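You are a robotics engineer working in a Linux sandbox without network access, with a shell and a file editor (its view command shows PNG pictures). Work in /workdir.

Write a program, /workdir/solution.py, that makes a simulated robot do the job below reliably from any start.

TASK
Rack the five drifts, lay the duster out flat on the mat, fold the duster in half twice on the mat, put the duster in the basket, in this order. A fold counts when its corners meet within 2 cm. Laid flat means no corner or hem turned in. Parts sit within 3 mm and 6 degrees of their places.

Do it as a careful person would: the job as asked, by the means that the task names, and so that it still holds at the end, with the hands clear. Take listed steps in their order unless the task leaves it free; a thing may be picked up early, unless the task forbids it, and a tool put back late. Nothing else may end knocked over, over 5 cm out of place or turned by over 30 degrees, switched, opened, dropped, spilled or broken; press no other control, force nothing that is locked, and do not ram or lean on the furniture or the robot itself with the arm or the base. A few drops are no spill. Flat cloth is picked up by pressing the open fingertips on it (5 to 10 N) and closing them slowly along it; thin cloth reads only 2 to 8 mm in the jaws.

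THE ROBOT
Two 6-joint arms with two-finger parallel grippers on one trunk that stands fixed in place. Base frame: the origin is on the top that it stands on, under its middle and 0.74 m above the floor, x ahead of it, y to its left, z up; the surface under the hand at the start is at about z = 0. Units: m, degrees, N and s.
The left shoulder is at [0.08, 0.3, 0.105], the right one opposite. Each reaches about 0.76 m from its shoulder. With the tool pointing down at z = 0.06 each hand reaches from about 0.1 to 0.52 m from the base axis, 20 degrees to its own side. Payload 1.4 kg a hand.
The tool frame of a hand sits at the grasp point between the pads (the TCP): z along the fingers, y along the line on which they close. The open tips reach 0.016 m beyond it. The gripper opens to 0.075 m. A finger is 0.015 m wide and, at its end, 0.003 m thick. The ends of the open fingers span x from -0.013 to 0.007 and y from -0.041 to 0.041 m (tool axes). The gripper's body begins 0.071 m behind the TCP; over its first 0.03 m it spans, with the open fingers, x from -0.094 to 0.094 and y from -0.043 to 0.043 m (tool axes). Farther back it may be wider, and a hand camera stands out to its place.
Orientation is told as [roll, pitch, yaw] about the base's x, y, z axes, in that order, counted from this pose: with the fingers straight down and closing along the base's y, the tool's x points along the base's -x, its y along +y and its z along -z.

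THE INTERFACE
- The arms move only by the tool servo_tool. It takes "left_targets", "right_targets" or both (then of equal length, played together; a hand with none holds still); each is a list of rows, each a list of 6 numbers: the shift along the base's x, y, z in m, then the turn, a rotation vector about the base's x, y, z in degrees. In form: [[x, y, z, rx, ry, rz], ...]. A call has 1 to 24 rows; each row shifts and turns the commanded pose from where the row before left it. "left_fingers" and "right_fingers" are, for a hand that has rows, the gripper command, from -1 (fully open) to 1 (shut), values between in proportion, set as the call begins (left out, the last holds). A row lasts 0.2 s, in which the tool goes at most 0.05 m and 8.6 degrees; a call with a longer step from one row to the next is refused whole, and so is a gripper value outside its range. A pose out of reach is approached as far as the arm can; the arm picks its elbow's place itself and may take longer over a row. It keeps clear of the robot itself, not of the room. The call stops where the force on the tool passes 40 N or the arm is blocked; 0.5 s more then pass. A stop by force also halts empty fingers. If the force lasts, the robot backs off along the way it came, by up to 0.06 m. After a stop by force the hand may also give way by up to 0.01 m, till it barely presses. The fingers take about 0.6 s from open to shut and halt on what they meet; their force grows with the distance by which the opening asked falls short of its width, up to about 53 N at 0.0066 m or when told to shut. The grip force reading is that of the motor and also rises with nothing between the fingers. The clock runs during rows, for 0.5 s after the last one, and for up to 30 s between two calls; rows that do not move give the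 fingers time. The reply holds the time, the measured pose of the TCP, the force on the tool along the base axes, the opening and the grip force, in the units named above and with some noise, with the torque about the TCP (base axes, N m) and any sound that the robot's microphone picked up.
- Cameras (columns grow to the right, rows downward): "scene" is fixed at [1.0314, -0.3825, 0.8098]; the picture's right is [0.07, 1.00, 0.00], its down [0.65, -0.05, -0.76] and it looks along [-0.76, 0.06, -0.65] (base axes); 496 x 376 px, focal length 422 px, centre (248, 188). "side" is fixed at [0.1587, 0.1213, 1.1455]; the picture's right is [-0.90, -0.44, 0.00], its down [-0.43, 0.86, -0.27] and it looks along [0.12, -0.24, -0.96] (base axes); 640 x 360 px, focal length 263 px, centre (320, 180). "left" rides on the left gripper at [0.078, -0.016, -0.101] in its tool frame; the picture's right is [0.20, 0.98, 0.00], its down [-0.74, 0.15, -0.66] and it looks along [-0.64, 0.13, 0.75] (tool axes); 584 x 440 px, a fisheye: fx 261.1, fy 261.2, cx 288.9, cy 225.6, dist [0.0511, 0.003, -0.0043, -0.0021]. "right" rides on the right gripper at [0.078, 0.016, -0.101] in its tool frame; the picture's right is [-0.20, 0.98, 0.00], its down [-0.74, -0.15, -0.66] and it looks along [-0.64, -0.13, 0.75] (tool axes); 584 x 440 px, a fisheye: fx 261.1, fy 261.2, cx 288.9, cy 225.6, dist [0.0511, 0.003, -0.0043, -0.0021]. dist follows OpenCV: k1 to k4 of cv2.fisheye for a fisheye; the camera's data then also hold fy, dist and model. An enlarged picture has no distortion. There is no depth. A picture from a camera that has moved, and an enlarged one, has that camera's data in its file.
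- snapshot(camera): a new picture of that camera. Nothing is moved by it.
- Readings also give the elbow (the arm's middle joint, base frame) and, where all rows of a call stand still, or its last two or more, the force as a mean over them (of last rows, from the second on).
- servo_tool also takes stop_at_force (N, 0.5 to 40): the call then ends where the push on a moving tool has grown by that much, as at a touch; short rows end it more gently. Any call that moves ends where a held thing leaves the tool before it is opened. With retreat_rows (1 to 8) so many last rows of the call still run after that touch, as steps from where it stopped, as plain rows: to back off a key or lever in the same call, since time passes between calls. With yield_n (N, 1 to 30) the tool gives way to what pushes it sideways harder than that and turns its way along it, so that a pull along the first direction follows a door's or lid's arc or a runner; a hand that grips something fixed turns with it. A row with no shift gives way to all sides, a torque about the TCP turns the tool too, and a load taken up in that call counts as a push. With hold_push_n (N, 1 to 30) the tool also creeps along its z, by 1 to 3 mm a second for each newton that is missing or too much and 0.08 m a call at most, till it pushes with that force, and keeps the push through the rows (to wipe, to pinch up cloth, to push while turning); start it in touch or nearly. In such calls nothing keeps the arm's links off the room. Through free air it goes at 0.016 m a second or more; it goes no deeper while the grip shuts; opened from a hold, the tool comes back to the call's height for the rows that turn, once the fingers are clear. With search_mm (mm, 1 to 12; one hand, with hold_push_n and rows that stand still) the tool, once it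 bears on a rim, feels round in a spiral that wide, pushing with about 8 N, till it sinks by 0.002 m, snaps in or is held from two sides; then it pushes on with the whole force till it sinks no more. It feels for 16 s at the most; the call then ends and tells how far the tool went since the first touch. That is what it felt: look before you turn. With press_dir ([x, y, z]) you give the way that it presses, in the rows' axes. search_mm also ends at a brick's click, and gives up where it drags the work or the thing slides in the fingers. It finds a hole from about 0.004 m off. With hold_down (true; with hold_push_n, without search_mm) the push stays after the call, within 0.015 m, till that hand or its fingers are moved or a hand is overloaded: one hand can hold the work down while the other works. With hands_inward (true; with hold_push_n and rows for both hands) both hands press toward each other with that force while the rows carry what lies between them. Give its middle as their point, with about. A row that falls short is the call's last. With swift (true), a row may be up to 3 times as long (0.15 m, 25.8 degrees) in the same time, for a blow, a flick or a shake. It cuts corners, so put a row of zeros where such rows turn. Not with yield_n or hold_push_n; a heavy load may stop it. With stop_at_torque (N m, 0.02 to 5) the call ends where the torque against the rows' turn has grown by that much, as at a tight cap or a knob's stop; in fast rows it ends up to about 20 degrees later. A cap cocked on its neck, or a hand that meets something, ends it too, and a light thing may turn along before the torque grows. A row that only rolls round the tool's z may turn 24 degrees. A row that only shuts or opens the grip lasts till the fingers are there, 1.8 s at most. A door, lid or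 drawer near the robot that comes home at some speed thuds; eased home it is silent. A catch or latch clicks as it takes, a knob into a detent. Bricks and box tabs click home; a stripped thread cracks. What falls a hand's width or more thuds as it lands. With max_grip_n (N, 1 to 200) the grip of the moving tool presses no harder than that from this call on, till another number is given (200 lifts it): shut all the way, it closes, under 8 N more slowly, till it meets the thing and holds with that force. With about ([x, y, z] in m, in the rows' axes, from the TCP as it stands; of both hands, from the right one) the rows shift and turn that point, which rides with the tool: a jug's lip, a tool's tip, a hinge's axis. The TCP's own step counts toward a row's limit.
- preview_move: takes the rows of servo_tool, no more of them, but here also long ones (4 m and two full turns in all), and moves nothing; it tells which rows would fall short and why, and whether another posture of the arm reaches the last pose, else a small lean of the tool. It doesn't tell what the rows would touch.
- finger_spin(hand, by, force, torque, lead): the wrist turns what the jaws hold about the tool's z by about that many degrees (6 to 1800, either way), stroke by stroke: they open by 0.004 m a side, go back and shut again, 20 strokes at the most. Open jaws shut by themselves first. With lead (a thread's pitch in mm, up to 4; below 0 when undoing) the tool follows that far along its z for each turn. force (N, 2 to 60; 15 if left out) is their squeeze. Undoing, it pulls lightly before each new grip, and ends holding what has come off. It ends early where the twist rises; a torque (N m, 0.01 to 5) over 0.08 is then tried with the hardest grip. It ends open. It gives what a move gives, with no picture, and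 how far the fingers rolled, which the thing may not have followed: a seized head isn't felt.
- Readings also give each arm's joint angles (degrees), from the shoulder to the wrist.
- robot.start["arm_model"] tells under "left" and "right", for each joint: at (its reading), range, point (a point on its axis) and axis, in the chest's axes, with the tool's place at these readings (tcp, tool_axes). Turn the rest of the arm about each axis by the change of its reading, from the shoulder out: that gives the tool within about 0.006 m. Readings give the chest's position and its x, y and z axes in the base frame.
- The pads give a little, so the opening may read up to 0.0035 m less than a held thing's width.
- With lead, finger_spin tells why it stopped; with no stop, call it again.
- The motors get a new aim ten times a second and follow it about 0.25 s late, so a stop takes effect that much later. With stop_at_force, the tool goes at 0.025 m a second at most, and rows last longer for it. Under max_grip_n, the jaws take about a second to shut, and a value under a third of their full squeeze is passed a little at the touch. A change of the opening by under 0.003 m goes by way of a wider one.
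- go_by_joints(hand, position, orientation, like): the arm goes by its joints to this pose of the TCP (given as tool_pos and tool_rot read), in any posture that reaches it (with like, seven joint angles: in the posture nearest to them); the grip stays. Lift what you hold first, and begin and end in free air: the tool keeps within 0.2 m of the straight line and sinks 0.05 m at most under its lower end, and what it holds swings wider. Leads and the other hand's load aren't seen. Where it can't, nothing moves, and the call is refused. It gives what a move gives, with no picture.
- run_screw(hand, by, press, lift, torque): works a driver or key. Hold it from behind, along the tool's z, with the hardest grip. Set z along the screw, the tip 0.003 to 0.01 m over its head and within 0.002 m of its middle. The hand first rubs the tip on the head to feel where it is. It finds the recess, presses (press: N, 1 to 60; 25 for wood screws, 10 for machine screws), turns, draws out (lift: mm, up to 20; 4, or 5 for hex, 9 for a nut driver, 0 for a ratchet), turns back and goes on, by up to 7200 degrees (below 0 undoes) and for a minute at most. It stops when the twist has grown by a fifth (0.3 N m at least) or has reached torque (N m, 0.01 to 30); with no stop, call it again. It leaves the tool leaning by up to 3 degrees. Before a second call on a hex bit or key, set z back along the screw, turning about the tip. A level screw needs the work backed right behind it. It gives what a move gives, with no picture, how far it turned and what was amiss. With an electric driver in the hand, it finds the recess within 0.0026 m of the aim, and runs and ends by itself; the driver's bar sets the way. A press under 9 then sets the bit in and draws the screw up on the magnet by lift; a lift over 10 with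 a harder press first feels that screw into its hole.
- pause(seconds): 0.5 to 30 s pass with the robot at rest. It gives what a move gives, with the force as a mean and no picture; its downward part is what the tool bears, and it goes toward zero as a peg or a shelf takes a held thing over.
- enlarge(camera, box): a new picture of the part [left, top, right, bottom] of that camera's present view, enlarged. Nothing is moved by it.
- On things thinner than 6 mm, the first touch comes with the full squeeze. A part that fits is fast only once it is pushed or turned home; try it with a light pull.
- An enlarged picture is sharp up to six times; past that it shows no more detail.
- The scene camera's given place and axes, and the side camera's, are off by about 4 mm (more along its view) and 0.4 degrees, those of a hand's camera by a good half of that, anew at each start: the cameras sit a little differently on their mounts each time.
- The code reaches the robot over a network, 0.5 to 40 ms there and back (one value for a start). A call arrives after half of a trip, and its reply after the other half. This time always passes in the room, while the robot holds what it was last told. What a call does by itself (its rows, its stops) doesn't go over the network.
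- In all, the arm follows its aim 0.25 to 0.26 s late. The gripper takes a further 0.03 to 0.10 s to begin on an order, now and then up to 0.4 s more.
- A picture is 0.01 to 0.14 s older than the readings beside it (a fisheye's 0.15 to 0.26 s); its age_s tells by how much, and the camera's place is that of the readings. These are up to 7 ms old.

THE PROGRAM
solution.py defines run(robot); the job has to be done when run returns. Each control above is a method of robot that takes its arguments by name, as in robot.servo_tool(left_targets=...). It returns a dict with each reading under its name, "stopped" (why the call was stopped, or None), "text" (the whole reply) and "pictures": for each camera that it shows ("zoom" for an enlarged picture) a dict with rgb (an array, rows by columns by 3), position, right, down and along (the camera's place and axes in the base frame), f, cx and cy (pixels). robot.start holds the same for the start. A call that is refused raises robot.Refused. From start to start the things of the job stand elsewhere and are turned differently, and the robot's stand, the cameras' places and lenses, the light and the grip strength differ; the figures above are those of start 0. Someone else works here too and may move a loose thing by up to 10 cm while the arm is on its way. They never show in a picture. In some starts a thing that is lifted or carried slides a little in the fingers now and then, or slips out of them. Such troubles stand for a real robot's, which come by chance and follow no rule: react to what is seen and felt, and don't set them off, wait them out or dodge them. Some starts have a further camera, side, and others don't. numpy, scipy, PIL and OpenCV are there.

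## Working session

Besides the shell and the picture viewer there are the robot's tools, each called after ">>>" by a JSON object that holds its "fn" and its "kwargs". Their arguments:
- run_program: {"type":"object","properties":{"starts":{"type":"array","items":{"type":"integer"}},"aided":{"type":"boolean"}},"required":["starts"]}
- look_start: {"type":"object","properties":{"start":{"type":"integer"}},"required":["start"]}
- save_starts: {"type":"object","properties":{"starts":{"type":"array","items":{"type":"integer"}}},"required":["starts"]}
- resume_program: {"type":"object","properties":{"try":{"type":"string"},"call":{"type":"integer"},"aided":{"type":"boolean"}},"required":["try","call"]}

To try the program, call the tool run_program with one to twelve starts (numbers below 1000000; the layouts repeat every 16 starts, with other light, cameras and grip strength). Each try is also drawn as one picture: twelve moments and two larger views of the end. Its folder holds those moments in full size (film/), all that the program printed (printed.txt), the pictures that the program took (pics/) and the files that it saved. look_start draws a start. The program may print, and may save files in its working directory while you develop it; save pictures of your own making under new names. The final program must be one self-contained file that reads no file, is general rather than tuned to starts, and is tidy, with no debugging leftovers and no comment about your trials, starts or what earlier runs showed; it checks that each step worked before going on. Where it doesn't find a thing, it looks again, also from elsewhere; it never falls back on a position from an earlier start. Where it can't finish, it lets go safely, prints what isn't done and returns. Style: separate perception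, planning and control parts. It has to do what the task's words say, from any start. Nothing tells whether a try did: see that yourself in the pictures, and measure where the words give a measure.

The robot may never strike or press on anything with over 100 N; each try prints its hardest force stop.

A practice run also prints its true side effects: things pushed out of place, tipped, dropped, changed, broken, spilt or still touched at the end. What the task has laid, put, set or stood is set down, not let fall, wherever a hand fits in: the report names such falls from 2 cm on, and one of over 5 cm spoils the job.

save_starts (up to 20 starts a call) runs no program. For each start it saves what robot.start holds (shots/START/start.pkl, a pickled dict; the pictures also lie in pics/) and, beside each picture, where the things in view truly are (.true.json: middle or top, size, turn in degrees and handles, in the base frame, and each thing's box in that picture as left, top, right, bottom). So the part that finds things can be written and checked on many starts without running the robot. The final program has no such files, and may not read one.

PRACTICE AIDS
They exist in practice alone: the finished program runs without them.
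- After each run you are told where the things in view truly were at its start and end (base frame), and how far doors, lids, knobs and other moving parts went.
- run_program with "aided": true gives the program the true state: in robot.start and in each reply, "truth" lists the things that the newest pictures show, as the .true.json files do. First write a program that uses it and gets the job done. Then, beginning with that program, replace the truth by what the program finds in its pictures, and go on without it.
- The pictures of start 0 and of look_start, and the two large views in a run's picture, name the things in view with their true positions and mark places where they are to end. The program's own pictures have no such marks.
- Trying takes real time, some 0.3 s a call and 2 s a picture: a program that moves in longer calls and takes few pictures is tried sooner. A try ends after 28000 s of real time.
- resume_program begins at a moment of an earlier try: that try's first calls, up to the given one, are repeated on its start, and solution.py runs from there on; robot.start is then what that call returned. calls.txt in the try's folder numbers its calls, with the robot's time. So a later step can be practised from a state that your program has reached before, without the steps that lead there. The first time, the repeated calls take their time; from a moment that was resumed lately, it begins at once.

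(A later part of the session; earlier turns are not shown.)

```bash
cd /workdir && cat src/64_cloth_plans.py
```

```text
# ======================================================================================
# Planning: how to hold and lay the duster
# ======================================================================================

LOOKOUT = {RIGHT: [-47, -40, 112, 79, 74, 105], LEFT: [43, 0, 70, 65, 57, 58]}
STROKE_YAW = {RIGHT: 30.0, LEFT: -10.0}
RELEASE_HEIGHT = 0.012
STROKE_MARGIN, STROKE_SPREAD, STROKE_LAG = 0.038, 0.004, {RIGHT: 0.025, LEFT: 0.036}
FOOT_SPARE = 0.138
OVERHANG, MOST_OVERHANG = 0.025, 0.035
# For the point midway between the hands: x and y from the flat duster's place, z, and the fingers' forward lean.
COURSES = {
    "diagonal": [(-0.115, -0.01, 0.28, 0), (-0.1, -0.01, 0.22, 0), (-0.02, -0.01, 0.15, 0), (0.095, -0.01, 0.05, 0), (0.13, -0.01, RELEASE_HEIGHT, 0)],
    "edge": [(-0.07, -0.005, 0.335, 0), (-0.052, -0.005, 0.28, 0), (0.055, 0.0, 0.21, 0), (0.185, 0.015, 0.07, 0), (0.222, 0.02, 0.03, 0)],
    "hem": [(-0.07, -0.005, 0.295, 0), (-0.052, -0.005, 0.265, 0), (0.05, 0.0, 0.195, 0), (0.18, 0.015, 0.07, 0), (0.214, 0.02, 0.03, 0)],
    "fold": [(0.18, 0.0, 0.19, 0), (0.177, 0.0, 0.155, 0), (0.12, 0.0, 0.122, 10), (0.07, 0.0, 0.085, 20), (0.005, 0.0, 0.04, 30),
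             (-0.022, 0.0, RELEASE_HEIGHT, 30)],
}
FOLD_LEAD, FOLD_DEPTH, FOLD_OPENING = {RIGHT: -0.0035, LEFT: -0.001}, {RIGHT: 0.004, LEFT: 0.014}, 0.046
# For the right fingertips in the second fold: x and y from the left open corner, z, their yaw, their lean and its bearing.
TURNING_OVER = [(-0.11, -0.25, 0.09, -53, 0, 0), (-0.06, -0.215, 0.135, -25, 10, 0)]
TURNING_BACK = [(-0.095, -0.06, 0.075, 65, 25, 60), (-0.05, -0.11, 0.13, 30, 15, 30)]
OVERHEAD = [(-0.025, -0.163, 0.153, 5, 15, 0), (-0.012, -0.11, 0.16, 22, 15, 20), (-0.015, -0.06, 0.155, 24, 15, 30)]
LANDING = [(-0.014, -0.046, 0.132, 24, 15, 30)]
LOWERING = [(-0.057, -0.042, 0.115, 48, 20, 50), (-0.097, -0.04, 0.078, 70, 25, 60), (-0.121, -0.031, 0.018, 90, 30, 30)]
NEST_SHARE = 0.004
SCOOP_OPENING, SCOOP_DEPTH = 0.068, 0.058
NUDGE_OPENING = 0.06
TOW_HEIGHT = 0.06


def lookout(hand, mat):
    """A pose from which the hand's camera overlooks the mat."""
    aside = mat.frame.centre[1] - FOOT[RIGHT][1] + 0.02 if hand == LEFT else 0.0
    return tool_pose(hand, LOOKOUT[hand]).moved(np.array([0.0, aside, 0.0]))


def inspecting(hand, place, other):
    """A pose from which the hand's camera looks down on this place, past the fingertips; `other` is the other hand's pose."""
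    yaw, forward, aside = box_points(range(0, 360, 10), range(-12, 13, 4), range(-36, 37, 4)).T
    axes = leaning(aside, yaw + 90) @ leaning(forward, yaw) @ attitude(yaw)
    camera = at_height(place - column(0.34 * np.tan(np.radians(forward + 12))) * heading(yaw), 0.34)
    options = Pose.placing(camera_parts(hand)[0].mean(axis=0), camera, axes)
    return options.item(np.argmin(30 * (hardship(hand, options) + crowding({hand: options, OTHER[hand]: other})) + 5 * forward + np.abs(aside)))


def flat_place(mat):
    """Where the duster is to lie flat: at the mat's far edge, ahead of the right arm's foot."""
    play = (mat.size - DUSTER_SIDE) / 2 + [0.0, 0.004]
    return np.clip(FOOT[RIGHT] + [1.0, 0.02], mat.frame.centre - play, mat.frame.centre + play)


class Grip(NamedTuple):
    """How a hand pinches the cloth at a tip of its outline."""
    tip: Tip
    pose: Pose
    opening: float
    cost: float

    @property
    def yaw(self):
        return bearing(self.pose.axes[:, 1]) - 90

    @property
    def spot(self):
        return self.pose.at(TIP)[:2]


def grip_at(hand, tip, mat, other, aim):
    """The best pinch at a tip: where the arm can, and always at a straight side, the jaws close along the rim.

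    `other` is the other hand's pose; `aim` is the yaw that suits the move to come.
    """
    off, lean, _ = box_points(range(0, 360, 10 if tip.cover < 0.5 else 180), range(-20, 41, 5), (0,)).T
    yaw, askew = bearing(tip.inward) + off, np.abs(wrap(off, 180)) / 90
    spots = tip.point + column(0.022 + 0.009 * askew) * tip.inward
    options = Pose.placing(TIP, at_height(spots, CLOTH_LEVEL + 0.0001 * np.abs(lean)), attitude(yaw, lean))
    hindered = 1000 * np.maximum(WANTED_CLEARANCE - clearance(hand, options, JAW_SPAN, mat.neighbours), 0.0)
    cost = (30 * (hardship(hand, options) + hardship(hand, options.moved(0.03 * UP)) + crowding({hand: options, OTHER[hand]: other}) + hindered)
            + 70 * askew + 0.7 * np.abs(lean) + 0.1 * sideways(hand, options) + 0.3 * np.abs(wrap(yaw - aim)))
    best = cost.argmin()
    return Grip(tip, options.item(best), 0.055 + 0.017 * askew[best], cost[best])


def grips_at(tips, mat, aims):
    """The best pinches of both hands at once, each at its tip."""
    pairs = []
    for first, second in (HANDS, HANDS[::-1]):
        grip = grip_at(first, tips[first], mat, lookout(second, mat).moved(UP), aims[first])
        pairs.append({first: grip, second: grip_at(second, tips[second], mat, grip.pose, aims[second])})
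    return min(pairs, key=cost_of)


def cost_of(grips):
    return sum(grip.cost for grip in grips.values())


def holding_at(hand, xy, z, yaw, lean=0.0, towards=0.0):
    return holding_pose(hand, at_height(xy, z), leaning(lean, towards) @ attitude(yaw))


def set_lower(hand, pose, z):
    """The pose that has the fingertips no higher than z, and the hand upright enough to keep off the table."""
    lean = np.degrees(np.arccos(np.clip(-pose.axes[2, 2], -1, 1)))
    return holding_pose(hand, np.minimum(pose.at(TIP), [np.inf, np.inf, z]), leaning(min(30 - lean, 0), bearing(pose.axes[:, 2])) @ pose.axes)


class Move(NamedTuple):
    """A way to move the duster: pinches, then stretches of stations, each a pose for every hand that holds."""
    kind: str
    grips: dict
    stretches: list


def tip_to_unfold(outline, history, mat):
    """The upper layer's corner, if the duster has just been folded twice and lies on the mat or in the basket; or None."""
    crossing = history[-1] == "second fold" and outline.crossing_near(outline.middle, outline.yaw() - 90 * (mat.beyond(outline.middle) > 0))
    return crossing.corner.deeper(0.025) if crossing else None


def tip_to_draw(outline, history, passed_over, mat, basket, random):
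    """The tip that is most likely a corner and can be pinched, unless it is near the point to be passed over.

    Where the duster may still be doubled, the pinch is set farther in, which parts the layers.
    """
    def doubt(tip):
        hindered = (max(0.16 - length(tip.point - FOOT[RIGHT]), 0.0) + max(tip.point[0] - mat.table_rim + 0.03, 0.0)
                    + max(0.045 - abs(basket.beyond(tip.point + 0.022 * tip.inward)), 0.0)
                    + sum(max(0.07 - length(tip.point - ball[:2]), 0.0) for ball in mat.neighbours))
        return (tip.cover - 0.5 * length(tip.point - outline.middle) + 0.02 * random.normal()
                + 0.3 * (length(tip.point - passed_over) < 0.08) + 10 * hindered)

    tip = min([*outline.tips, Tip(outline.middle, unit(FOOT[RIGHT] - outline.middle))], key=doubt)
    doubled = outline.area > 0.25 and ("second fold" in history[-2:] or history[-4:].count("tip") == 4 and len(history) % 3 == 0)
    return tip.deeper(0.035 * doubled)


def drawing_out(tip, mat):
    """The move that hangs the duster from one tip and trails it across the mat, which draws out the opposite corner."""
    start, end = mat.frame.centre + [0.15, -0.33], mat.frame.centre + [0.01, 0.17]
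    yaw = max(bearing(start - end), arm_bearing(RIGHT, end) - 100)
    grip = grip_at(RIGHT, tip, mat, lookout(LEFT, mat), bearing(tip.inward))
    above = (grip.spot + mat.frame.centre + [0.15, -0.1]) / 2
    up = [(above, 0.25, (wrap(grip.yaw) + yaw) / 2), (start + [0.0, 0.1], 0.42, yaw), (start, 0.45, yaw)]
    down = [(start + share * (end - start), z, yaw) for share, z in ((0.08, 0.37), (0.45, 0.16), (0.85, 0.04), (1.0, RELEASE_HEIGHT))]
    return Move("tip", {RIGHT: grip}, [[{RIGHT: holding_at(RIGHT, *station)} for station in way] for way in (up, down)])


def swivel_for(left, right):
    """The turn that brings two points side by side before the robot."""
    return wrap(90 - bearing(left - right))


def laying(kind, grips, span, place):
    """The move that hangs the duster between both hands and trails it onto the mat along the course of its kind."""
    left, right = grips[LEFT].spot, grips[RIGHT].spot
    swivel, middle, apart = swivel_for(left, right), (left + right) / 2, length(left - right)

    def station(centre, z, lean=0.0, share=1.0):
        half = heading(90 - (1 - share) * swivel) * min(span, apart + share * (span - apart)) / 2
        return {hand: holding_at(hand, centre - MIRROR[hand] * half, z, grip.yaw + share * swivel, lean) for hand, grip in grips.items()}

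    top, *rest = np.array(COURSES[kind]) + np.append(place, [0, 0])
    up = [station(middle + share * (top[:2] - middle), rise * top[2], 0.0, share) for share, rise in ((0.2, 0.45), (0.6, 0.85), (1.0, 1.0))]
    return Move(kind, grips, [up, [station(point[:2], *point[2:]) for point in rest]])


def best_grips(pairs, mat):
    """The best pinches at one of these pairs of tips, each given as left, right and an extra cost; or None."""
    options = []
    for left, right, extra in pairs:
        swivel = swivel_for(left.point, right.point)
        if abs(swivel) < 70 and max(left.point[0], right.point[0]) < mat.table_rim - 0.01:
            grips = grips_at({LEFT: left, RIGHT: right}, mat, {LEFT: -60 - swivel, RIGHT: -30 - swivel})
            if cost_of(grips) < 250:
                options.append((cost_of(grips) + extra, grips))
    return min(options, key=lambda option: option[0], default=(0, None))[1]


def span_of(grips):
    return length(grips[LEFT].spot - grips[RIGHT].spot)


def laying_by_diagonal(outline, mat):
    """The move that lays the duster as a triangle, held by two opposite corners, or None."""
    grips = best_grips([(left, right, 0) for left, right in itertools.permutations(outline.tips, 2)
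                        if length(left.point - right.point) > 0.365 and max(left.cover, right.cover) < 0.36], mat)
    return grips and laying("diagonal", grips, min(span_of(grips) + 0.015, 0.385), flat_place(mat))


def laying_by_edge(outline, mat):
    """The move that opens a triangle, held by one of its ends and by the upper layer at its apex, or None."""
    apex, pairs = outline.tip_towards(180), []
    crossing = outline.corner_crossing(apex.point, bearing(-apex.inward))
    for end in outline.tips if crossing else []:
        bend, misfit = outline.bend_between(apex, end), length(apex.point - end.point) - DUSTER_SIDE
        if -0.07 < misfit < 0.025 and end.cover < 0.36 and bend < 0.03:
            held_hem, side_hem = sorted(-crossing.ways, key=lambda way: way @ (apex.point - end.point))
            pair = Tip(crossing.corner.point + 0.045 * side_hem, held_hem).deeper(0.005), end
            pairs.append((*sorted(pair, key=lambda tip: -tip.point[1]), 4000 * bend + 2000 * abs(misfit)))
    grips = best_grips(pairs, mat)
    return grips and laying("edge", grips, min(span_of(grips) + 0.01, 0.265), flat_place(mat))


def laying_by_hem(outline, mat, turned_over):
    """The move that lays an open duster anew, held at both sides by its far hem or, to turn it over, by its near one; or None."""
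    left, right = (outline.tip_towards(side * (135 if turned_over else 45)).point for side in (1, -1))
    along = unit(left - right)
    onward = across(-along if turned_over else along)

    def side_tip(corner, inward):
        spot = corner + (0.04 + max(corner[0] - mat.table_rim + 0.04, FOOT[RIGHT][0] + 0.072 - corner[0], 0.0)) * onward
        return Tip(outline.nearest_inside(spot, 0.02) - 0.02 * inward, inward)

    grips = best_grips([(side_tip(left, -along), side_tip(right, along), 0)], mat) if 0.22 < length(left - right) < 0.34 else None
    return grips and laying("hem", grips, min(span_of(grips) + 0.035, 0.272), flat_place(mat))


def since(history, *kinds):
    """The moves that came after the last one of these kinds."""
    return list(itertools.takewhile(lambda kind: kind not in kinds, reversed(history)))


def turning_over(outline, history, mat):
    """The move that turns over a duster that has been laid open the wrong way up, or None."""
    just_laid = set(since(history, "edge", "hem")) <= {"back"} and history[-4:].count("hem") < 4
    return laying_by_hem(outline, mat, True) if just_laid and outline.area > 0.55 and not lies_right_way(outline) else None


def next_laying(outline, history, mat):
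    """The move with both hands that opens the duster further after moves of these kinds, or None.

    Laying it anew by its hem is worth while as long as it gets more open each time.
    """
    least_area = [0.6, 0.85, 0.93, 0.97, 0.97, np.inf][since(history, "tip", "diagonal", "fold").count("hem")]
    if history[-1] == "fold" or outline.area > least_area and np.mean(outline.rim[:, 0] > mat.table_rim - 0.005) < 0.15:
        return laying_by_hem(outline, mat, False)
    if history[-1] == "diagonal":
        return laying_by_edge(outline, mat)
    return laying_by_diagonal(outline, mat)


def needs_drawing_back(outline, history, mat):
    """Whether a duster that has just been laid open lies too far beyond the mat's edge."""
    strokes = since(history, "edge", "hem")
    allowed = MOST_OVERHANG if strokes and not is_spread(outline) else OVERHANG
    return strokes in ([], ["back"], ["back", "back"]) and outline.area > 0.4 and mat.beyond(outline.rim).max() > allowed


def pressing(spots, resting):
    """The poses in which these hands press their shut fingertips on the cloth, each at its spot."""
    paths = steered({hand: [holding_pose(hand, spot, attitude(STROKE_YAW[hand]))] for hand, spot in spots.items()}, resting)
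    return {hand: path[0] for hand, path in paths.items()}


def drawing_back(outline, mat):
    """Where the hands press on a duster that lies too far out, and where they draw it, which it follows with some lag.

    They keep away from a corner that is turned in and from the right arm's foot, and draw the hem taut between them.
    """
    frame = Frame(outline.middle, outline.yaw())
    low, high = np.percentile(frame.to_local(outline.rim), [5, 95], axis=0)
    frame.centre = frame.to_base([low[0] + DUSTER_SIDE / 2, (low[1] + high[1]) / 2])
    starts, ends = {}, {}
    for hand in HANDS:
        side = np.array([0.0, -MIRROR[hand]])
        missing = length(outline.rim - frame.to_base(DUSTER_SIDE / 2 * (side - [1.0, 0.0]))).min()
        starts[hand] = outline.nearest_inside(frame.to_base([STROKE_MARGIN - DUSTER_SIDE / 2, 0.0] + np.clip(0.155 - 1.5 * missing, 0.07, 0.135) * side), 0.02)
        ends[hand] = flat_place(mat) + frame.to_local(starts[hand]) + STROKE_SPREAD * side - [STROKE_LAG[hand], 0.0]
    ahead, aside = ends[RIGHT] - FOOT[RIGHT]
    short = max(np.sqrt(max(FOOT_SPARE ** 2 - aside ** 2, 0.0)) - ahead, 0.0)
    return starts, {hand: end + [short, 0.0] for hand, end in ends.items()}


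def first_fold(outline, mat):
    """The move that lifts a flat duster by the middles of two sides and lays the hanging halves on each other, or None."""
    frame, tips = Frame(outline.middle, outline.yaw()), {}
    for hand in HANDS:
        crossing = outline.crossing_near(frame.to_base([0.0, -MIRROR[hand] * CHECK]), frame.yaw)
        if crossing is None:
            return None
        start, outward = crossing.point + FOLD_LEAD[hand] * crossing.ways[0], -MIRROR[hand] * crossing.ways[1]
        tips[hand] = Tip(start + outline.extent(start, outward) * outward, -outward).deeper(FOLD_DEPTH[hand])
    grips = {hand: grip._replace(opening=FOLD_OPENING) for hand, grip in grips_at(tips, mat, {LEFT: -90, RIGHT: -90}).items()}
    return laying("fold", grips, span_of(grips) + 0.003, flat_place(mat))


def second_fold(rise, corner, correction):
    """Stretches that turn the right half over like a page, until it hangs above the left open corner, and lay it down from there.

    The corner is a frame along the duster's sides. The correction sets how far the half is drawn back, and how far to the side it lands.
    """
    return [[{RIGHT: holding_at(RIGHT, corner.to_base([x, y] + correction * [1.0, min(z / 0.13, 1.0)]), z, corner.yaw + yaw, lean, corner.yaw + towards)}
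             for x, y, z, yaw, lean, towards in way] for way in (rise + OVERHEAD, LANDING, LOWERING)]


def easing(corner, shift):
    """Where a finger presses on the halved duster, whose lower layer lies at this shift, and how far it draws the top layer.

    In the second fold this layer goes round the inside and would come out too long; so it shares its excess between both ends.
    """
    lacking = NEST_SHARE + shift @ heading(corner.yaw + 90)
    return corner.to_base([-0.03, -0.035]), np.clip(0.9 * lacking, -0.011, 0.011) * heading(corner.yaw + 100)


def nudging(hand, pack):
    """How to even out the hem at which lower layers stick out most: a pose, and how far to draw the top layer.

    In this pose one fingertip pins what sticks out, and the other stands on the top layer.
    """
    margins = pack.outline.margins(pack.top)
    hem = margins.argmax()
    way, other = pack.top.ways[[hem, 1 - hem]]
    towards = bearing(way - 0.29 * other)
    pin = pack.top.corner.point - 0.036 * other + max(0.7 * margins[hem], 0.009) * way
    spot = at_height(pin - (NUDGE_OPENING / 2 + 0.0015) * heading(towards), CLOTH_LEVEL)
    options = (Pose.placing(TIP, spot, leaning(-1, towards) @ attitude(towards + side)) for side in (-90, 90))
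    pose = within_reach(hand, min(options, key=lambda pose: abs(joint_angles(hand, pose)[5])))
    return pose, np.clip(margins[hem] - 0.002, 0.008, 0.018) * heading(towards)


def scooping(pack):
    """The pose in which one right fingertip stands on the mat before the first crease, and the other on the pack."""
    yaw = pack.frame.yaw
    within = Frame(pack.outline.middle, yaw).to_base([0.0, 0.015])
    spot = within - (pack.outline.extent(within, -heading(yaw)) - SCOOP_DEPTH + SCOOP_OPENING / 2) * heading(yaw)
    return within_reach(RIGHT, Pose.placing(TIP, at_height(spot, CLOTH_LEVEL), leaning(4.5, yaw) @ attitude(yaw + 90)))


def stowing(pose, corner, basket):
    """Stations that tow the folded duster, held at this pose, into the basket.

    The hand keeps low, where the layers stay together, and turns so that the open corner trails behind it.
    """
    start, entry = pose.at(TIP)[:2], Frame(basket.frame.centre, 75 + wrap(basket.frame.yaw + 15, 90))
    marks = [start, start + 0.1 * heading(125), entry.to_base([-0.09, -0.09]), entry.to_base([0.042, -0.008])]
    trailing, yaw = length(start - corner), bearing(pose.axes[:, 1]) - 90 - bearing(start - corner)
    stations = []
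    for point in BPoly(np.array(marks)[:, None], [0, 1])(np.linspace(0, 1, 13)[1:]):
        corner = point + trailing * unit(corner - point)
        z = min(np.interp(basket.beyond(point), [0.01, 0.12], [TOW_HEIGHT, 0.03]), 0.018 + 1.3 * length(point - marks[-1]))
        stations.append({RIGHT: holding_at(RIGHT, point, z, yaw + bearing(point - corner))})
    return stations
```

```bash
cd /workdir && cat src/30_mat.py | sed -n 120,245p; cat exp/k0.py; cat rs; cat dev.py | head -150
```

```text
    corners = frame.corners(size)
    sides = np.roll(corners, -1, axis=0) - corners
    share = column(np.linspace(0.04, 0.96, count))
    return (corners[:, None] + share * sides[:, None]).reshape(-1, 2), np.repeat(-across(unit(sides)), count, axis=0)


def edge_gaps(origin, rays, points, normals):
    """How far outside the edges through `points` these rays pass."""
    return dot(meet_level(origin, rays, points[:, 2:]) - points[:, :2], normals)


def rough_frame(views, slab, chart):
    """Where within the chart these pictures show a rectangle like the slab on the table, or None."""
    sights = [view.look_up(at_height(chart.places(), z)) for view in views for z in (0.0, slab.top)]
    bare = np.any([shown & is_table(rgb) for rgb, shown in sights], axis=0)
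    evidence = np.where(bare, -1.0, np.any([shown & slab.has_colour(rgb) for rgb, shown in sights], axis=0))
    window = Chart.around(np.zeros(2), length(slab.size) / 2 + 6 * chart.cell, chart.cell).places()
    candidates = []
    for yaw in range(-90, 90, 5):
        beyond = type(slab)(Frame(np.zeros(2), yaw)).beyond(window) / chart.cell
        inner, outer = np.abs(beyond + 2.4) < 2.4, np.abs(beyond - 2.4) < 2.4
        _, top, _, pixel = cv2.minMaxLoc(mean_over(evidence, inner) - mean_over(evidence, outer))
        candidates.append((top, Frame(chart.place(pixel), float(yaw))))
    top, frame = max(candidates, key=lambda candidate: candidate[0])
    return frame if top > 0.7 else None


def find_slab(kind, view, chart):
    """The slab of this kind as the picture shows it within the chart, or None."""
    frame = rough_frame([view], kind(None), chart)
    if frame is None:
        return None
    slabs = [kind(Frame(frame.centre, wrap(frame.yaw + quarter, kind.period))) for quarter in range(0, kind.period, 90)]
    support = [slab.fit_to(view, 5 * chart.cell) for slab in slabs]
    return slabs[np.argmax(support)] if max(support) >= 20 else None


def find_basket(views, mat):
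    frame = rough_frame(views, Basket(None), Chart.around(mat.frame.centre + [0.04, 0.42], 0.3, 0.004))
    return frame and Basket(frame)


def tie(view, slab, pivot, guess, spread):
    """Corrects a view's pose by the edges of a slab.

    The correction is a step about `pivot`, expected to be `guess` with the covariance `spread`.
    Returns the step found and its covariance.
    """
    as_read = copy.copy(view)
    root = np.linalg.cholesky(spread)
    x, doubt = np.zeros(6), np.eye(6)
    rounds = ((0.045, 5.0), (0.014, 2.0), (FINE_SEARCH, 1.0))
    for search, scale in rounds[0 if np.diag(spread)[3:].max() > 1.0 else 1:]:
        view.position, view.axes = as_read.camera_after(guess + root @ x, pivot)
        pixels, points, normals = slab.edge_marks(view, search)
        if len(pixels) < 8:
            x, doubt = np.zeros(6), np.eye(6)
            break
        rays = view.rays(pixels) @ view.axes
        along, outward = (view.project(points + at_height(0.001 * way, 0.0)) - view.project(points)
                          for way in (across(normals), normals))
        weight = 2000 * np.minimum(np.abs(dot(outward, across(unit(along)))), 1.0)

        def misfit(x):
            position, axes = as_read.camera_after(guess + root @ x, pivot)
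            gaps = weight * edge_gaps(position, rays @ axes.T, points, normals)
            return np.append(np.sign(gaps) * scale * np.sqrt(np.log1p((gaps / scale) ** 2)), x)

        fit = least_squares(misfit, x, method="lm", max_nfev=150)
        x, doubt = fit.x, np.linalg.inv(0.25 * fit.jac.T @ fit.jac + 0.75 * np.eye(6))
    view.position, view.axes = as_read.camera_after(guess + root @ x, pivot)
    return guess + root @ x, root @ doubt @ root.T


class ArmError:
    """A Kalman filter for the difference between an arm's readings and its true pose.

    Its values: the play of each joint, the offset of each joint, the sag of three joints,
    the shift of the foot, and the shift and turn of the hand's camera on its mount.
    """
    DOUBT = np.array([0.25, 0.25, 0.25, 0.3, 0.4, 0.3] + [1.0, 1.3, 1.3, 3.0, 3.0, 3.0] + [3.0, 3.0, 1.0]
                     + [0.01] * 3 + [0.002] * 3 + [0.25] * 3)

    def __init__(self, hand):
        self.hand = hand
        self.values = np.zeros(len(self.DOUBT))
        self.spread = np.diag(self.DOUBT ** 2)

    def effects(self, read):
        """The step of the tool's camera for a unit of each value, as columns."""
        angles = joint_angles(self.hand, read)
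        joints = jacobian(self.hand, angles)
        points = np.array(arm_shape(self.hand, angles)[0])
        load, shoulder, elbow = length(np.array([(points[3] + read.position) / 2, *points[:2]])[:, :2] - FOOT[self.hand])
        sag = joints[:, 1:4] * [load - shoulder, load - elbow, np.sin(np.radians(angles[1:4].sum()))]
        return np.hstack([joints, joints, sag, np.eye(6, 3), np.kron(np.eye(2), read.axes)])

    def of_tool(self, read):
        """The step from a tool pose as it is read to the true one."""
        return self.effects(read)[:, :-6] @ self.values[:-6]

    def forget_play(self, travel):
        """Accounts for the joints having moved by `travel`."""
        kept = np.append(np.exp(-travel / 4.0), np.ones(len(self.DOUBT) - 6))
        self.values *= kept
        self.spread = np.outer(kept, kept) * self.spread + np.diag((1 - kept ** 2) * self.DOUBT ** 2)

    def loosen(self):
        """Accounts for the pictures being tied to another slab from now on."""
        self.spread = self.spread + np.diag((0.4 * self.DOUBT) ** 2)

    def learn(self, view, read, slab):
        """Corrects a view of the hand's camera, and learns from the correction."""
        effects = self.effects(read)
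        guess, spread = effects @ self.values, effects @ self.spread @ effects.T
        if slab is None:
            view.position, view.axes = view.camera_after(guess, read.position)
            return
        step, left_over = tie(view, slab, read.position, guess, spread)
        gain = self.spread @ effects.T @ np.linalg.inv(spread)
        self.values = self.values + gain @ (step - guess)
        self.spread = self.spread - gain @ (spread - left_over) @ gain.T
def ex(s): return dict(mat=s.mat.frame.__dict__,rack=s.rack.frame.__dict__)
def spread():
    t=SPY.truth.get('duster')
    if not t: return ''
    c=np.array(t['own_corners']); return ' '.join(f'{i}{j}:{1000*length(c[i]-c[j]):.0f}' for i,j in itertools.combinations(range(4),2) if length(c[i]-c[j])<0.1)+f' open {t["lies_open"]}'
PHASE=['state']
def before(cls,name):
    old=getattr(cls,name)
    def deco(f):
        def g(s,*a,**k):
            f(s,*a,**k); return old(s,*a,**k)
        setattr(cls,name,g)
    return deco
for _n in ('flatten','fold','fold_again','stow'):
    @before(Dusting,_n)
    def _(s,*a,_n=_n): PHASE[0]='state' if _n=='flatten' else _n; log('PHASE',_n,spread())
@after(Dusting,'stow')
def _(s,r,*a): log('PHASE done',spread())
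@after(Dusting,'glance')
def _(s,r,*a):
    cloth_truth('STATE'); keep(PHASE[0],s.views,**ex(s))
    if r: log('  area',round(r.area,2),mm(r.sides()),spread(),*([[(mm(t.point),round(float(t.cover),2)) for t in r.tips]] if PHASE[0]=='state' else []))
KIND=[None]
def noted(f):
    def g(*a):
        move=f(*a)
        if move: KIND[0]=move.kind; log('MOVED',move.kind,True,{h:(mm(g.spot),round(g.yaw),round(float(np.degrees(np.arccos(min(1,-g.pose.axes[2,2]))))),round(float(g.opening),3),round(g.cost)) for h,g in move.grips.items()})
        return move
    return g
laying=noted(laying); drawing_out=noted(drawing_out)
@after(Dusting,'stroke')
def _(s,r,starts,ends,*a): log('STROKED',{h:(mm(starts[h]),mm(ends[h]-starts[h]),mm(s.rig.pose(h).at(TIP)[:2]-ends[h])) for h in ends})
@after(Dusting,'shut_on_cloth')
def _(s,r,hands,*a): log('  shut',{h:(s.rig.opening(h),SPY.last[h+'_grasp_force']) for h in hands})
@before(Dusting,'shut_on_cloth')
def _(s,hands,*a):
    log('  down',{h:(mm(s.rig.pose(h).at(TIP)),tilt(s.rig,h)) for h in hands})
_lo=line_offset
def line_offset(v,p,w):
    r=_lo(v,p,w); log('  SAY line',mm(p.at(TIP)),'x offset',mm(r*p.axes[0,1])); keep('tip',[v],pose=(p.position,p.axes)); return r
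@after(Rig,'move')
def _(s,r,*a,**k):
    if STROKING[0] and k.get('free') is False: log('  drag',r,{h:(mm(s.pose(h).at(TIP)),SPY.last[h+'_wrist_force'],s.arms[h].angles.round().tolist(),s.arms[h].lead.round().tolist()) for h in a[0]})
STROKING=[0]
before(Dusting,'stroke')(lambda *a:STROKING.insert(0,1)); after(Dusting,'stroke')(lambda *a:STROKING.insert(0,0))
_oc=open_corners
def open_corners(o):
    r=_oc(o); t=SPY.truth.get('duster')
    if r and t:
        c=np.array(t['own_corners'])
        for k,(corner,shift) in enumerate(r):
            p=c[np.argsort(length(c[:,:2]-corner.point))[:2]]; p=p[p[:,2].argsort()]
            log('  OPEN',k,mm(shift),'true',mm(p[0]-p[1]),'upper err',mm(corner.point-p[1,:2]))
    return r
def layers(ref=None):
    t=SPY.truth.get('duster')
    if not t: return ''
    c=np.array(t['own_corners']); c=c[c[:,2].argsort()]; ref=c[:,:2].mean(axis=0) if ref is None else ref
    return f'{(1000*(c-at_height(ref,0.0))).round().astype(int).tolist()} max {round(1000*max(length(a-b) for a in c for b in c))} xy {round(1000*max(length((a-b)[:2]) for a in c for b in c))}'
_ov=overshoot
def overshoot(o,corner):
    r=_ov(o,corner); relc(f'laid {(1000*r).round()}',corner.yaw); return r
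def relc(tag,yaw):
    if not IDS or 'duster' not in SPY.truth: return log('REL',tag)
    c=np.array(SPY.truth['duster']['own_corners']); K={k:c[i] for k,i in IDS.items()}; f=lambda v:str((1000*np.append(Frame(np.zeros(2),yaw).to_local(v[:2]),v[2])).round().astype(int).tolist()).replace(' ','')
    log('REL',tag,'B',f(K['B']-K['A']),'C',f(K['C']-K['A']),'D',f(K['D']-K['A']),'D-C',f(K['D']-K['C']),'max',round(1000*max(length(a-b) for a in c for b in c)))
@after(Dusting,'inspect')
def _(s,r,hand,frame):
    keep('over_'+hand,s.views[::-1],yaw=frame.yaw,ids=dict(IDS),**ex(s)); relc(f"{'mat' if hand==RIGHT else 'basket'} gap {1000*r.gap:.0f}",r.frame.yaw)
@after(Dusting,'scoop')
def _(s,r,pack): s.rig.look('scene'); relc(f'scooped {s.rig.opening(RIGHT)}',pack.frame.yaw)
@after(Dusting,'open_ends')
def _(s,r): rel(f'half {round(-1000*r[1][1][1][1])}')
IDS={}
def rel(tag=''):
    if 'duster' not in SPY.truth: return
    c=np.array(SPY.truth['duster']['own_corners'])
    if tag=='flat': IDS.update({k:int(np.argmax(c[:,:2]@d)) for k,d in zip('ABCD',([-1,1],[1,1],[1,-1],[-1,-1]))})
    if not IDS: return
    A,B,C,D=(1000*c[IDS[k]] for k in 'ABCD'); f=lambda v:str(np.array(v).round().astype(int).tolist()).replace(' ','')
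    log('REL',tag,''.join(str(IDS[k]) for k in 'ABCD'),'A',f(A),'B-A',f(B-A),'D-C',f(D-C),'D-A',f(D-A),'z',f([A[2],B[2],C[2],D[2]]),'AC-BD',round(length(A-C)-length(B-D)),'max',round(1000*max(length(a-b) for a in c for b in c)))
before(Dusting,'fold')(lambda *a:rel('flat'))
#!/bin/bash
# ./rs NNN : compact story of a batch
cd /workdir
for r in runs/$1_start${2:-*}; do echo "== $r"; grep -E "REL|SAY (The|Not|A d|Done)|Trace|Error|STOPPED|MOVED|STROKED" $r/log.txt | sed -E 's/^\[([0-9]+)s #([0-9]+)\] +/#\2 /; s/REL //; s/ AC-BD \S+//; s/MOVED (\w+).*/\1/; s/STROKED.*/back/; s/STOPPED:.*/STOP/; s/SAY (The duster: )?//; s/ A \[[^]]*\]//; s/ D-A \[[^]]*\]//' | cut -c1-150 | awk '{ if (NF<=2) printf "%s ", $2; else printf "\n%s\n", $0 }' | grep -v '^$'; done
"""offline helpers"""
import glob,pickle,sys,json,time
for _f in sorted(glob.glob('/workdir/src/*.py')): exec(compile(open(_f).read(),_f,'exec'))
np.set_printoptions(suppress=True,linewidth=200,precision=4)
def shots(run):
    out=[]
    with open(f'/workdir/runs/{run}/shots.pkl','rb') as f:
        while True:
            try: tag,cam,pic,st=pickle.load(f)
            except EOFError: break
            pic['rgb']=cv2.imdecode(pic['rgb'],1); out.append((tag,cam,pic,st))
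    return out
def pose_of(st,h): return Pose(np.array(st[h+'_tool_pos']),Rotation.from_euler('xyz',st[h+'_tool_rot'],degrees=True).as_matrix()@FINGERS_DOWN)
def view_of(pic,st):
    v=View(pic)
    for h in HANDS: v.hide(arm_parts(h,pose_of(st,h),st[h+"_grip_width"],False))
    return v
def tile(ims,cols,out='/workdir/my/m.png',w=None,labels=None):
    ims=[np.ascontiguousarray(np.clip(i,0,255).astype(np.uint8)) for i in ims]
    ims=[np.dstack([i]*3) if i.ndim==2 else i for i in ims]
    if w: ims=[cv2.resize(i,(w,i.shape[0]*w//i.shape[1]),interpolation=cv2.INTER_AREA) for i in ims]
    if labels:
        for i,l in zip(ims,labels): cv2.putText(i,str(l),(2,11),0,0.4,(0,0,0),2); cv2.putText(i,str(l),(2,11),0,0.4,(255,255,255),1)
    H=max(i.shape[0] for i in ims);W=max(i.shape[1] for i in ims)
    ims=[np.pad(i,((0,H-i.shape[0]),(0,W-i.shape[1]),(0,0))) for i in ims]
    while len(ims)%cols: ims.append(ims[0]*0)
    cv2.imwrite(out,np.vstack([np.hstack(ims[i:i+cols]) for i in range(0,len(ims),cols)])[:,:,::-1])
def true(st,name): return next(t for t in st['truth'] if t['name'].startswith(name))
def kept(run):
    out=[]
    with open(f'/workdir/runs/{run}/views.pkl','rb') as f:
        while True:
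            try: tag,n,vs,truth,extra=pickle.load(f)
            except EOFError: break
            out.append((tag,n,vs,truth,extra))
    return out
def unpack(d):
    v=View.__new__(View); v.__dict__.update(d); v.rgb=cv2.imdecode(d['rgb'],1).astype(np.float32); v.clear=cv2.imdecode(d['clear'],0); return v
def top(v,chart,z=0.004):
    rgb,sh=v.look_up(at_height(chart.places(),z)); return rgb*(0.45+0.55*sh[...,None])
def states(run,which=(0,),w=230,tag_='state',cell=0.0015):
    ims=[];lab=[]
    for tag,n,vs,truth,ex in kept(run):
        if tag!=tag_: continue
        c=ex['mat']['centre']; ch=Chart(c-[0.17,0.27],c+[0.28,0.3],cell)
        for k in which:
            im=np.ascontiguousarray(top(unpack(vs[k]),ch))
            for i,p in enumerate(truth.get('duster',{}).get('own_corners',[])): cv2.putText(im,str(i),tuple((ch.pixel(p)+[-6,6]).astype(int).tolist()),0,0.6,(0,160,255),2)
            ims.append(im); lab.append(f'{run[9:]} #{n} {truth.get("duster",{}).get("lies_open","")}')
    return ims,lab
def pic(path):
    d=json.load(open(path[:-4]+'.json')); d['rgb']=cv2.imread(path)[:,:,::-1]; return View(d)
NAMES=['red','purple','blue','green','orange']
def rack_of(ex): return Rack(Frame(**ex['rack']))
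def true_drifts(tr,rack):
    r0=np.array(tr['mat']['top'][:2])+[-0.005,-0.335]
    return [(Drift(i,at_height(rack.frame.to_base(np.array(tr[n+' bearing drift']['centre'][:2])-r0),tr[n+' bearing drift']['centre'][2]),UP),tr[n+' bearing drift']['tilt']) for i,n in enumerate(NAMES)]
def raws(run,k=0,tag_='state'):
    R=[(unpack(vs[k]).rgb,f'{run[9:]} #{n} {tr.get("duster",{}).get("lies_open","")}') for tag,n,vs,tr,ex in kept(run) if tag==tag_ and len(vs)>k]
    return [r[0] for r in R],[r[1] for r in R]
def state(run,n0):
    for tag,n,vs,tr,ex in kept(run):
        if n==n0 and tag=='state':
            mat=Mat(Frame(**ex['mat'])); views=[unpack(v) for v in vs]
            return find_duster(views,mat,rack_of(ex)),mat,views,tr
def replay(move,mat,verbose=True):
    now={h:lookout(h,mat) for h in HANDS}; now.update({h:g.pose.moved(0.03*UP) for h,g in move.grips.items()})
    for stations in move.stretches:
        paths={h:straight(h,now[h],*(s[h] for s in stations),count=2+6//len(stations)) for h in stations[0]}
        paths=steered(paths,now)
        for i in range(len(paths[RIGHT])):
            now={**now,**{h:p[i] for h,p in paths.items()}}
            if verbose: print(' '.join(f'{h[0]} {now[h].at(TIP).round(2)} {joint_angles(h,now[h]).round().astype(int)} b{gap_to_body(h,now[h]):.3f}' for h in paths),f'gap {gap_between_arms(now):.3f}')
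        if verbose: print()
def story(run):
    """top views of the states, labelled with the move that led to each"""
    import re
    ev=[(int(m[1]),(m[3] or 's')[0]+('!' if m[4]=='False' else '')) for m in re.finditer(r'#(\d+)\] (MOVED (\w+) (\w+)|STROKED)',open(f'/workdir/runs/{run}/log.txt').read())]
    ims,lab=states(run); out=[]
    for l in lab:
        n=int(l.split('#')[1].split()[0]); b=[k for m,k in ev if m<n]; out.append(l+' '+(b[-1].upper() if b else ''))
    return ims,out
def film(run,cols=4,w=420,k=0):
    R=[(unpack(vs[min(k,len(vs)-1)]).rgb,f'{run[9:]} #{n} {tag}') for tag,n,vs,tr,ex in kept(run)]
    tile([r[0] for r in R],cols,w=w,labels=[r[1] for r in R])
def cached():
    for run,n,chart,bits,shape,ex,tr,b in pickle.load(open('/tmp/states.pkl','rb')):
        mask=np.unpackbits(bits)[:shape[0]*shape[1]].reshape(shape).astype(bool)
        yield run,n,Outline(chart,mask,[],CLOTH_LEVEL),Mat(Frame(**ex['mat'])),tr,Basket(Frame(np.array(b['centre'][:2]),b['yaw']))
def worst(move,mat):
    now={h:lookout(h,mat) for h in HANDS}; now.update({h:g.pose.moved(0.03*UP) for h,g in move.grips.items()}); out=[]
    for stations in move.stretches:
        paths=steered({h:straight(h,now[h],*(s[h] for s in stations),count=2+6//len(stations)) for h in stations[0]},now)
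        c=timed({h:joint_angles(h,Pose.stacked([now[h]]+p)) for h,p in paths.items()},0.14); P={h:tool_pose(h,a) for h,a in c.items()}
        out.append((min(gap_to_body(h,p).min() for h,p in P.items()),min(joint_room(h,p).min() for h,p in P.items()),gap_between_arms({**now,**P}).min()))
        now={**now,**{h:p[-1] for h,p in paths.items()}}
    return np.array(out)
def stories(run,starts,low=0.0,per=12,cols=6,w=260,skip=0):
    I=[];L=[]
    for s in starts:
        ims,lab=story(f'{run}_start{s}')
        sel=[(i,l[:-1]+'b' if l[-1]=='S' else l) for k,(i,l) in enumerate(zip(ims,lab)) if (float(l.split()[2])>low or l[-1] in 'DE') and not (k+1<len(lab) and lab[k+1].split()[-1]==l.split()[-1] and l.split()[-1] in 'EH' and float(lab[k+1].split()[2])>0.5)][skip:skip+per]
        pad=-len(sel)%cols
        I+=[i for i,l in sel]+[sel[0][0]*0]*pad; L+=[l for i,l in sel]+['']*pad
    tile(I,cols,w=w,labels=L)
def moves(run):
    """(kind, n of state before, n of last state before the next pinch move, open before, open after)"""
    import re
    txt=open(f'/workdir/runs/{run}/log.txt').read()
    mv=[(int(m[1]),m[2]) for m in re.finditer(r'#(\d+)\] MOVED (\w+)',txt)]
    st=[(n,tr.get('duster',{}).get('lies_open')) for tag,n,vs,tr,ex in kept(run) if tag=='state']
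    out=[]
    for (n,k),(n2,_) in zip(mv,mv[1:]+[(1e9,'')]):
        b=[s for s in st if s[0]<=n][-1]; a=[s for s in st if n<s[0]<=n2]
        if a: out.append((k,b,a))
    return out
def tops(run,ns,cell=0.0016):
    out={}
    for tag,n,vs,truth,ex in kept(run):
        if tag=='state' and n in ns:
            c=flat_place(Mat(Frame(**ex['mat']))); ch=Chart(c-[0.19,0.24],c+[0.21,0.24],cell); im=np.ascontiguousarray(top(unpack(vs[0]),ch))
            for i,p in enumerate(truth.get('duster',{}).get('own_corners',[])): cv2.putText(im,str(i),tuple((ch.pixel(np.minimum(p[:2],0.47))+[-6,6]).astype(int).tolist()),0,0.6,(0,160,255),2)
            out[n]=(im,f'{run[9:]} #{n} {truth.get("duster",{}).get("lies_open","")}')
    return [out[n] for n in ns]
def runs(k): return sorted(r.split('/')[-1] for r in glob.glob(f'/workdir/runs/{k}_*'))
def triples(batch,kind,test,cols=9,w=215,limit=15,skip=0):
    """before / just after / last state of the moves of a kind"""
    T=[tops(run,[b[0],a[0][0],a[-1][0]]) for run in runs(batch) for k,b,a in moves(run) if k==kind and test(b,a)]
    print(len(T)); T=sum(T[skip:skip+limit],[]); tile([t[0] for t in T],cols,w=w,labels=[t[1] for t in T])
def packs(pattern,r=0.125,cell=0.0008):
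    for run in runs(pattern):
        for tag,n,vs,tr,ex in kept(run):
            if tag in('over_right','over_left'):
                yield run,tag,n,[unpack(v) for v in vs],tr,ex
def pack_image(views,tr,ex,r=0.125,cell=0.0008):
    c=np.array(tr['duster']['own_corners']); ch=Chart.around(np.array(tr['duster']['centre'][:2]),r,cell); im=np.ascontiguousarray(top(views[0],ch,0.008))
    for k,i in ex['ids'].items():
        p=tuple(ch.pixel(c[i]).astype(int).tolist()); cv2.circle(im,p,2,(0,0,255),-1); cv2.putText(im,k,p,0,0.45,(0,60,255),1)
    return im
```

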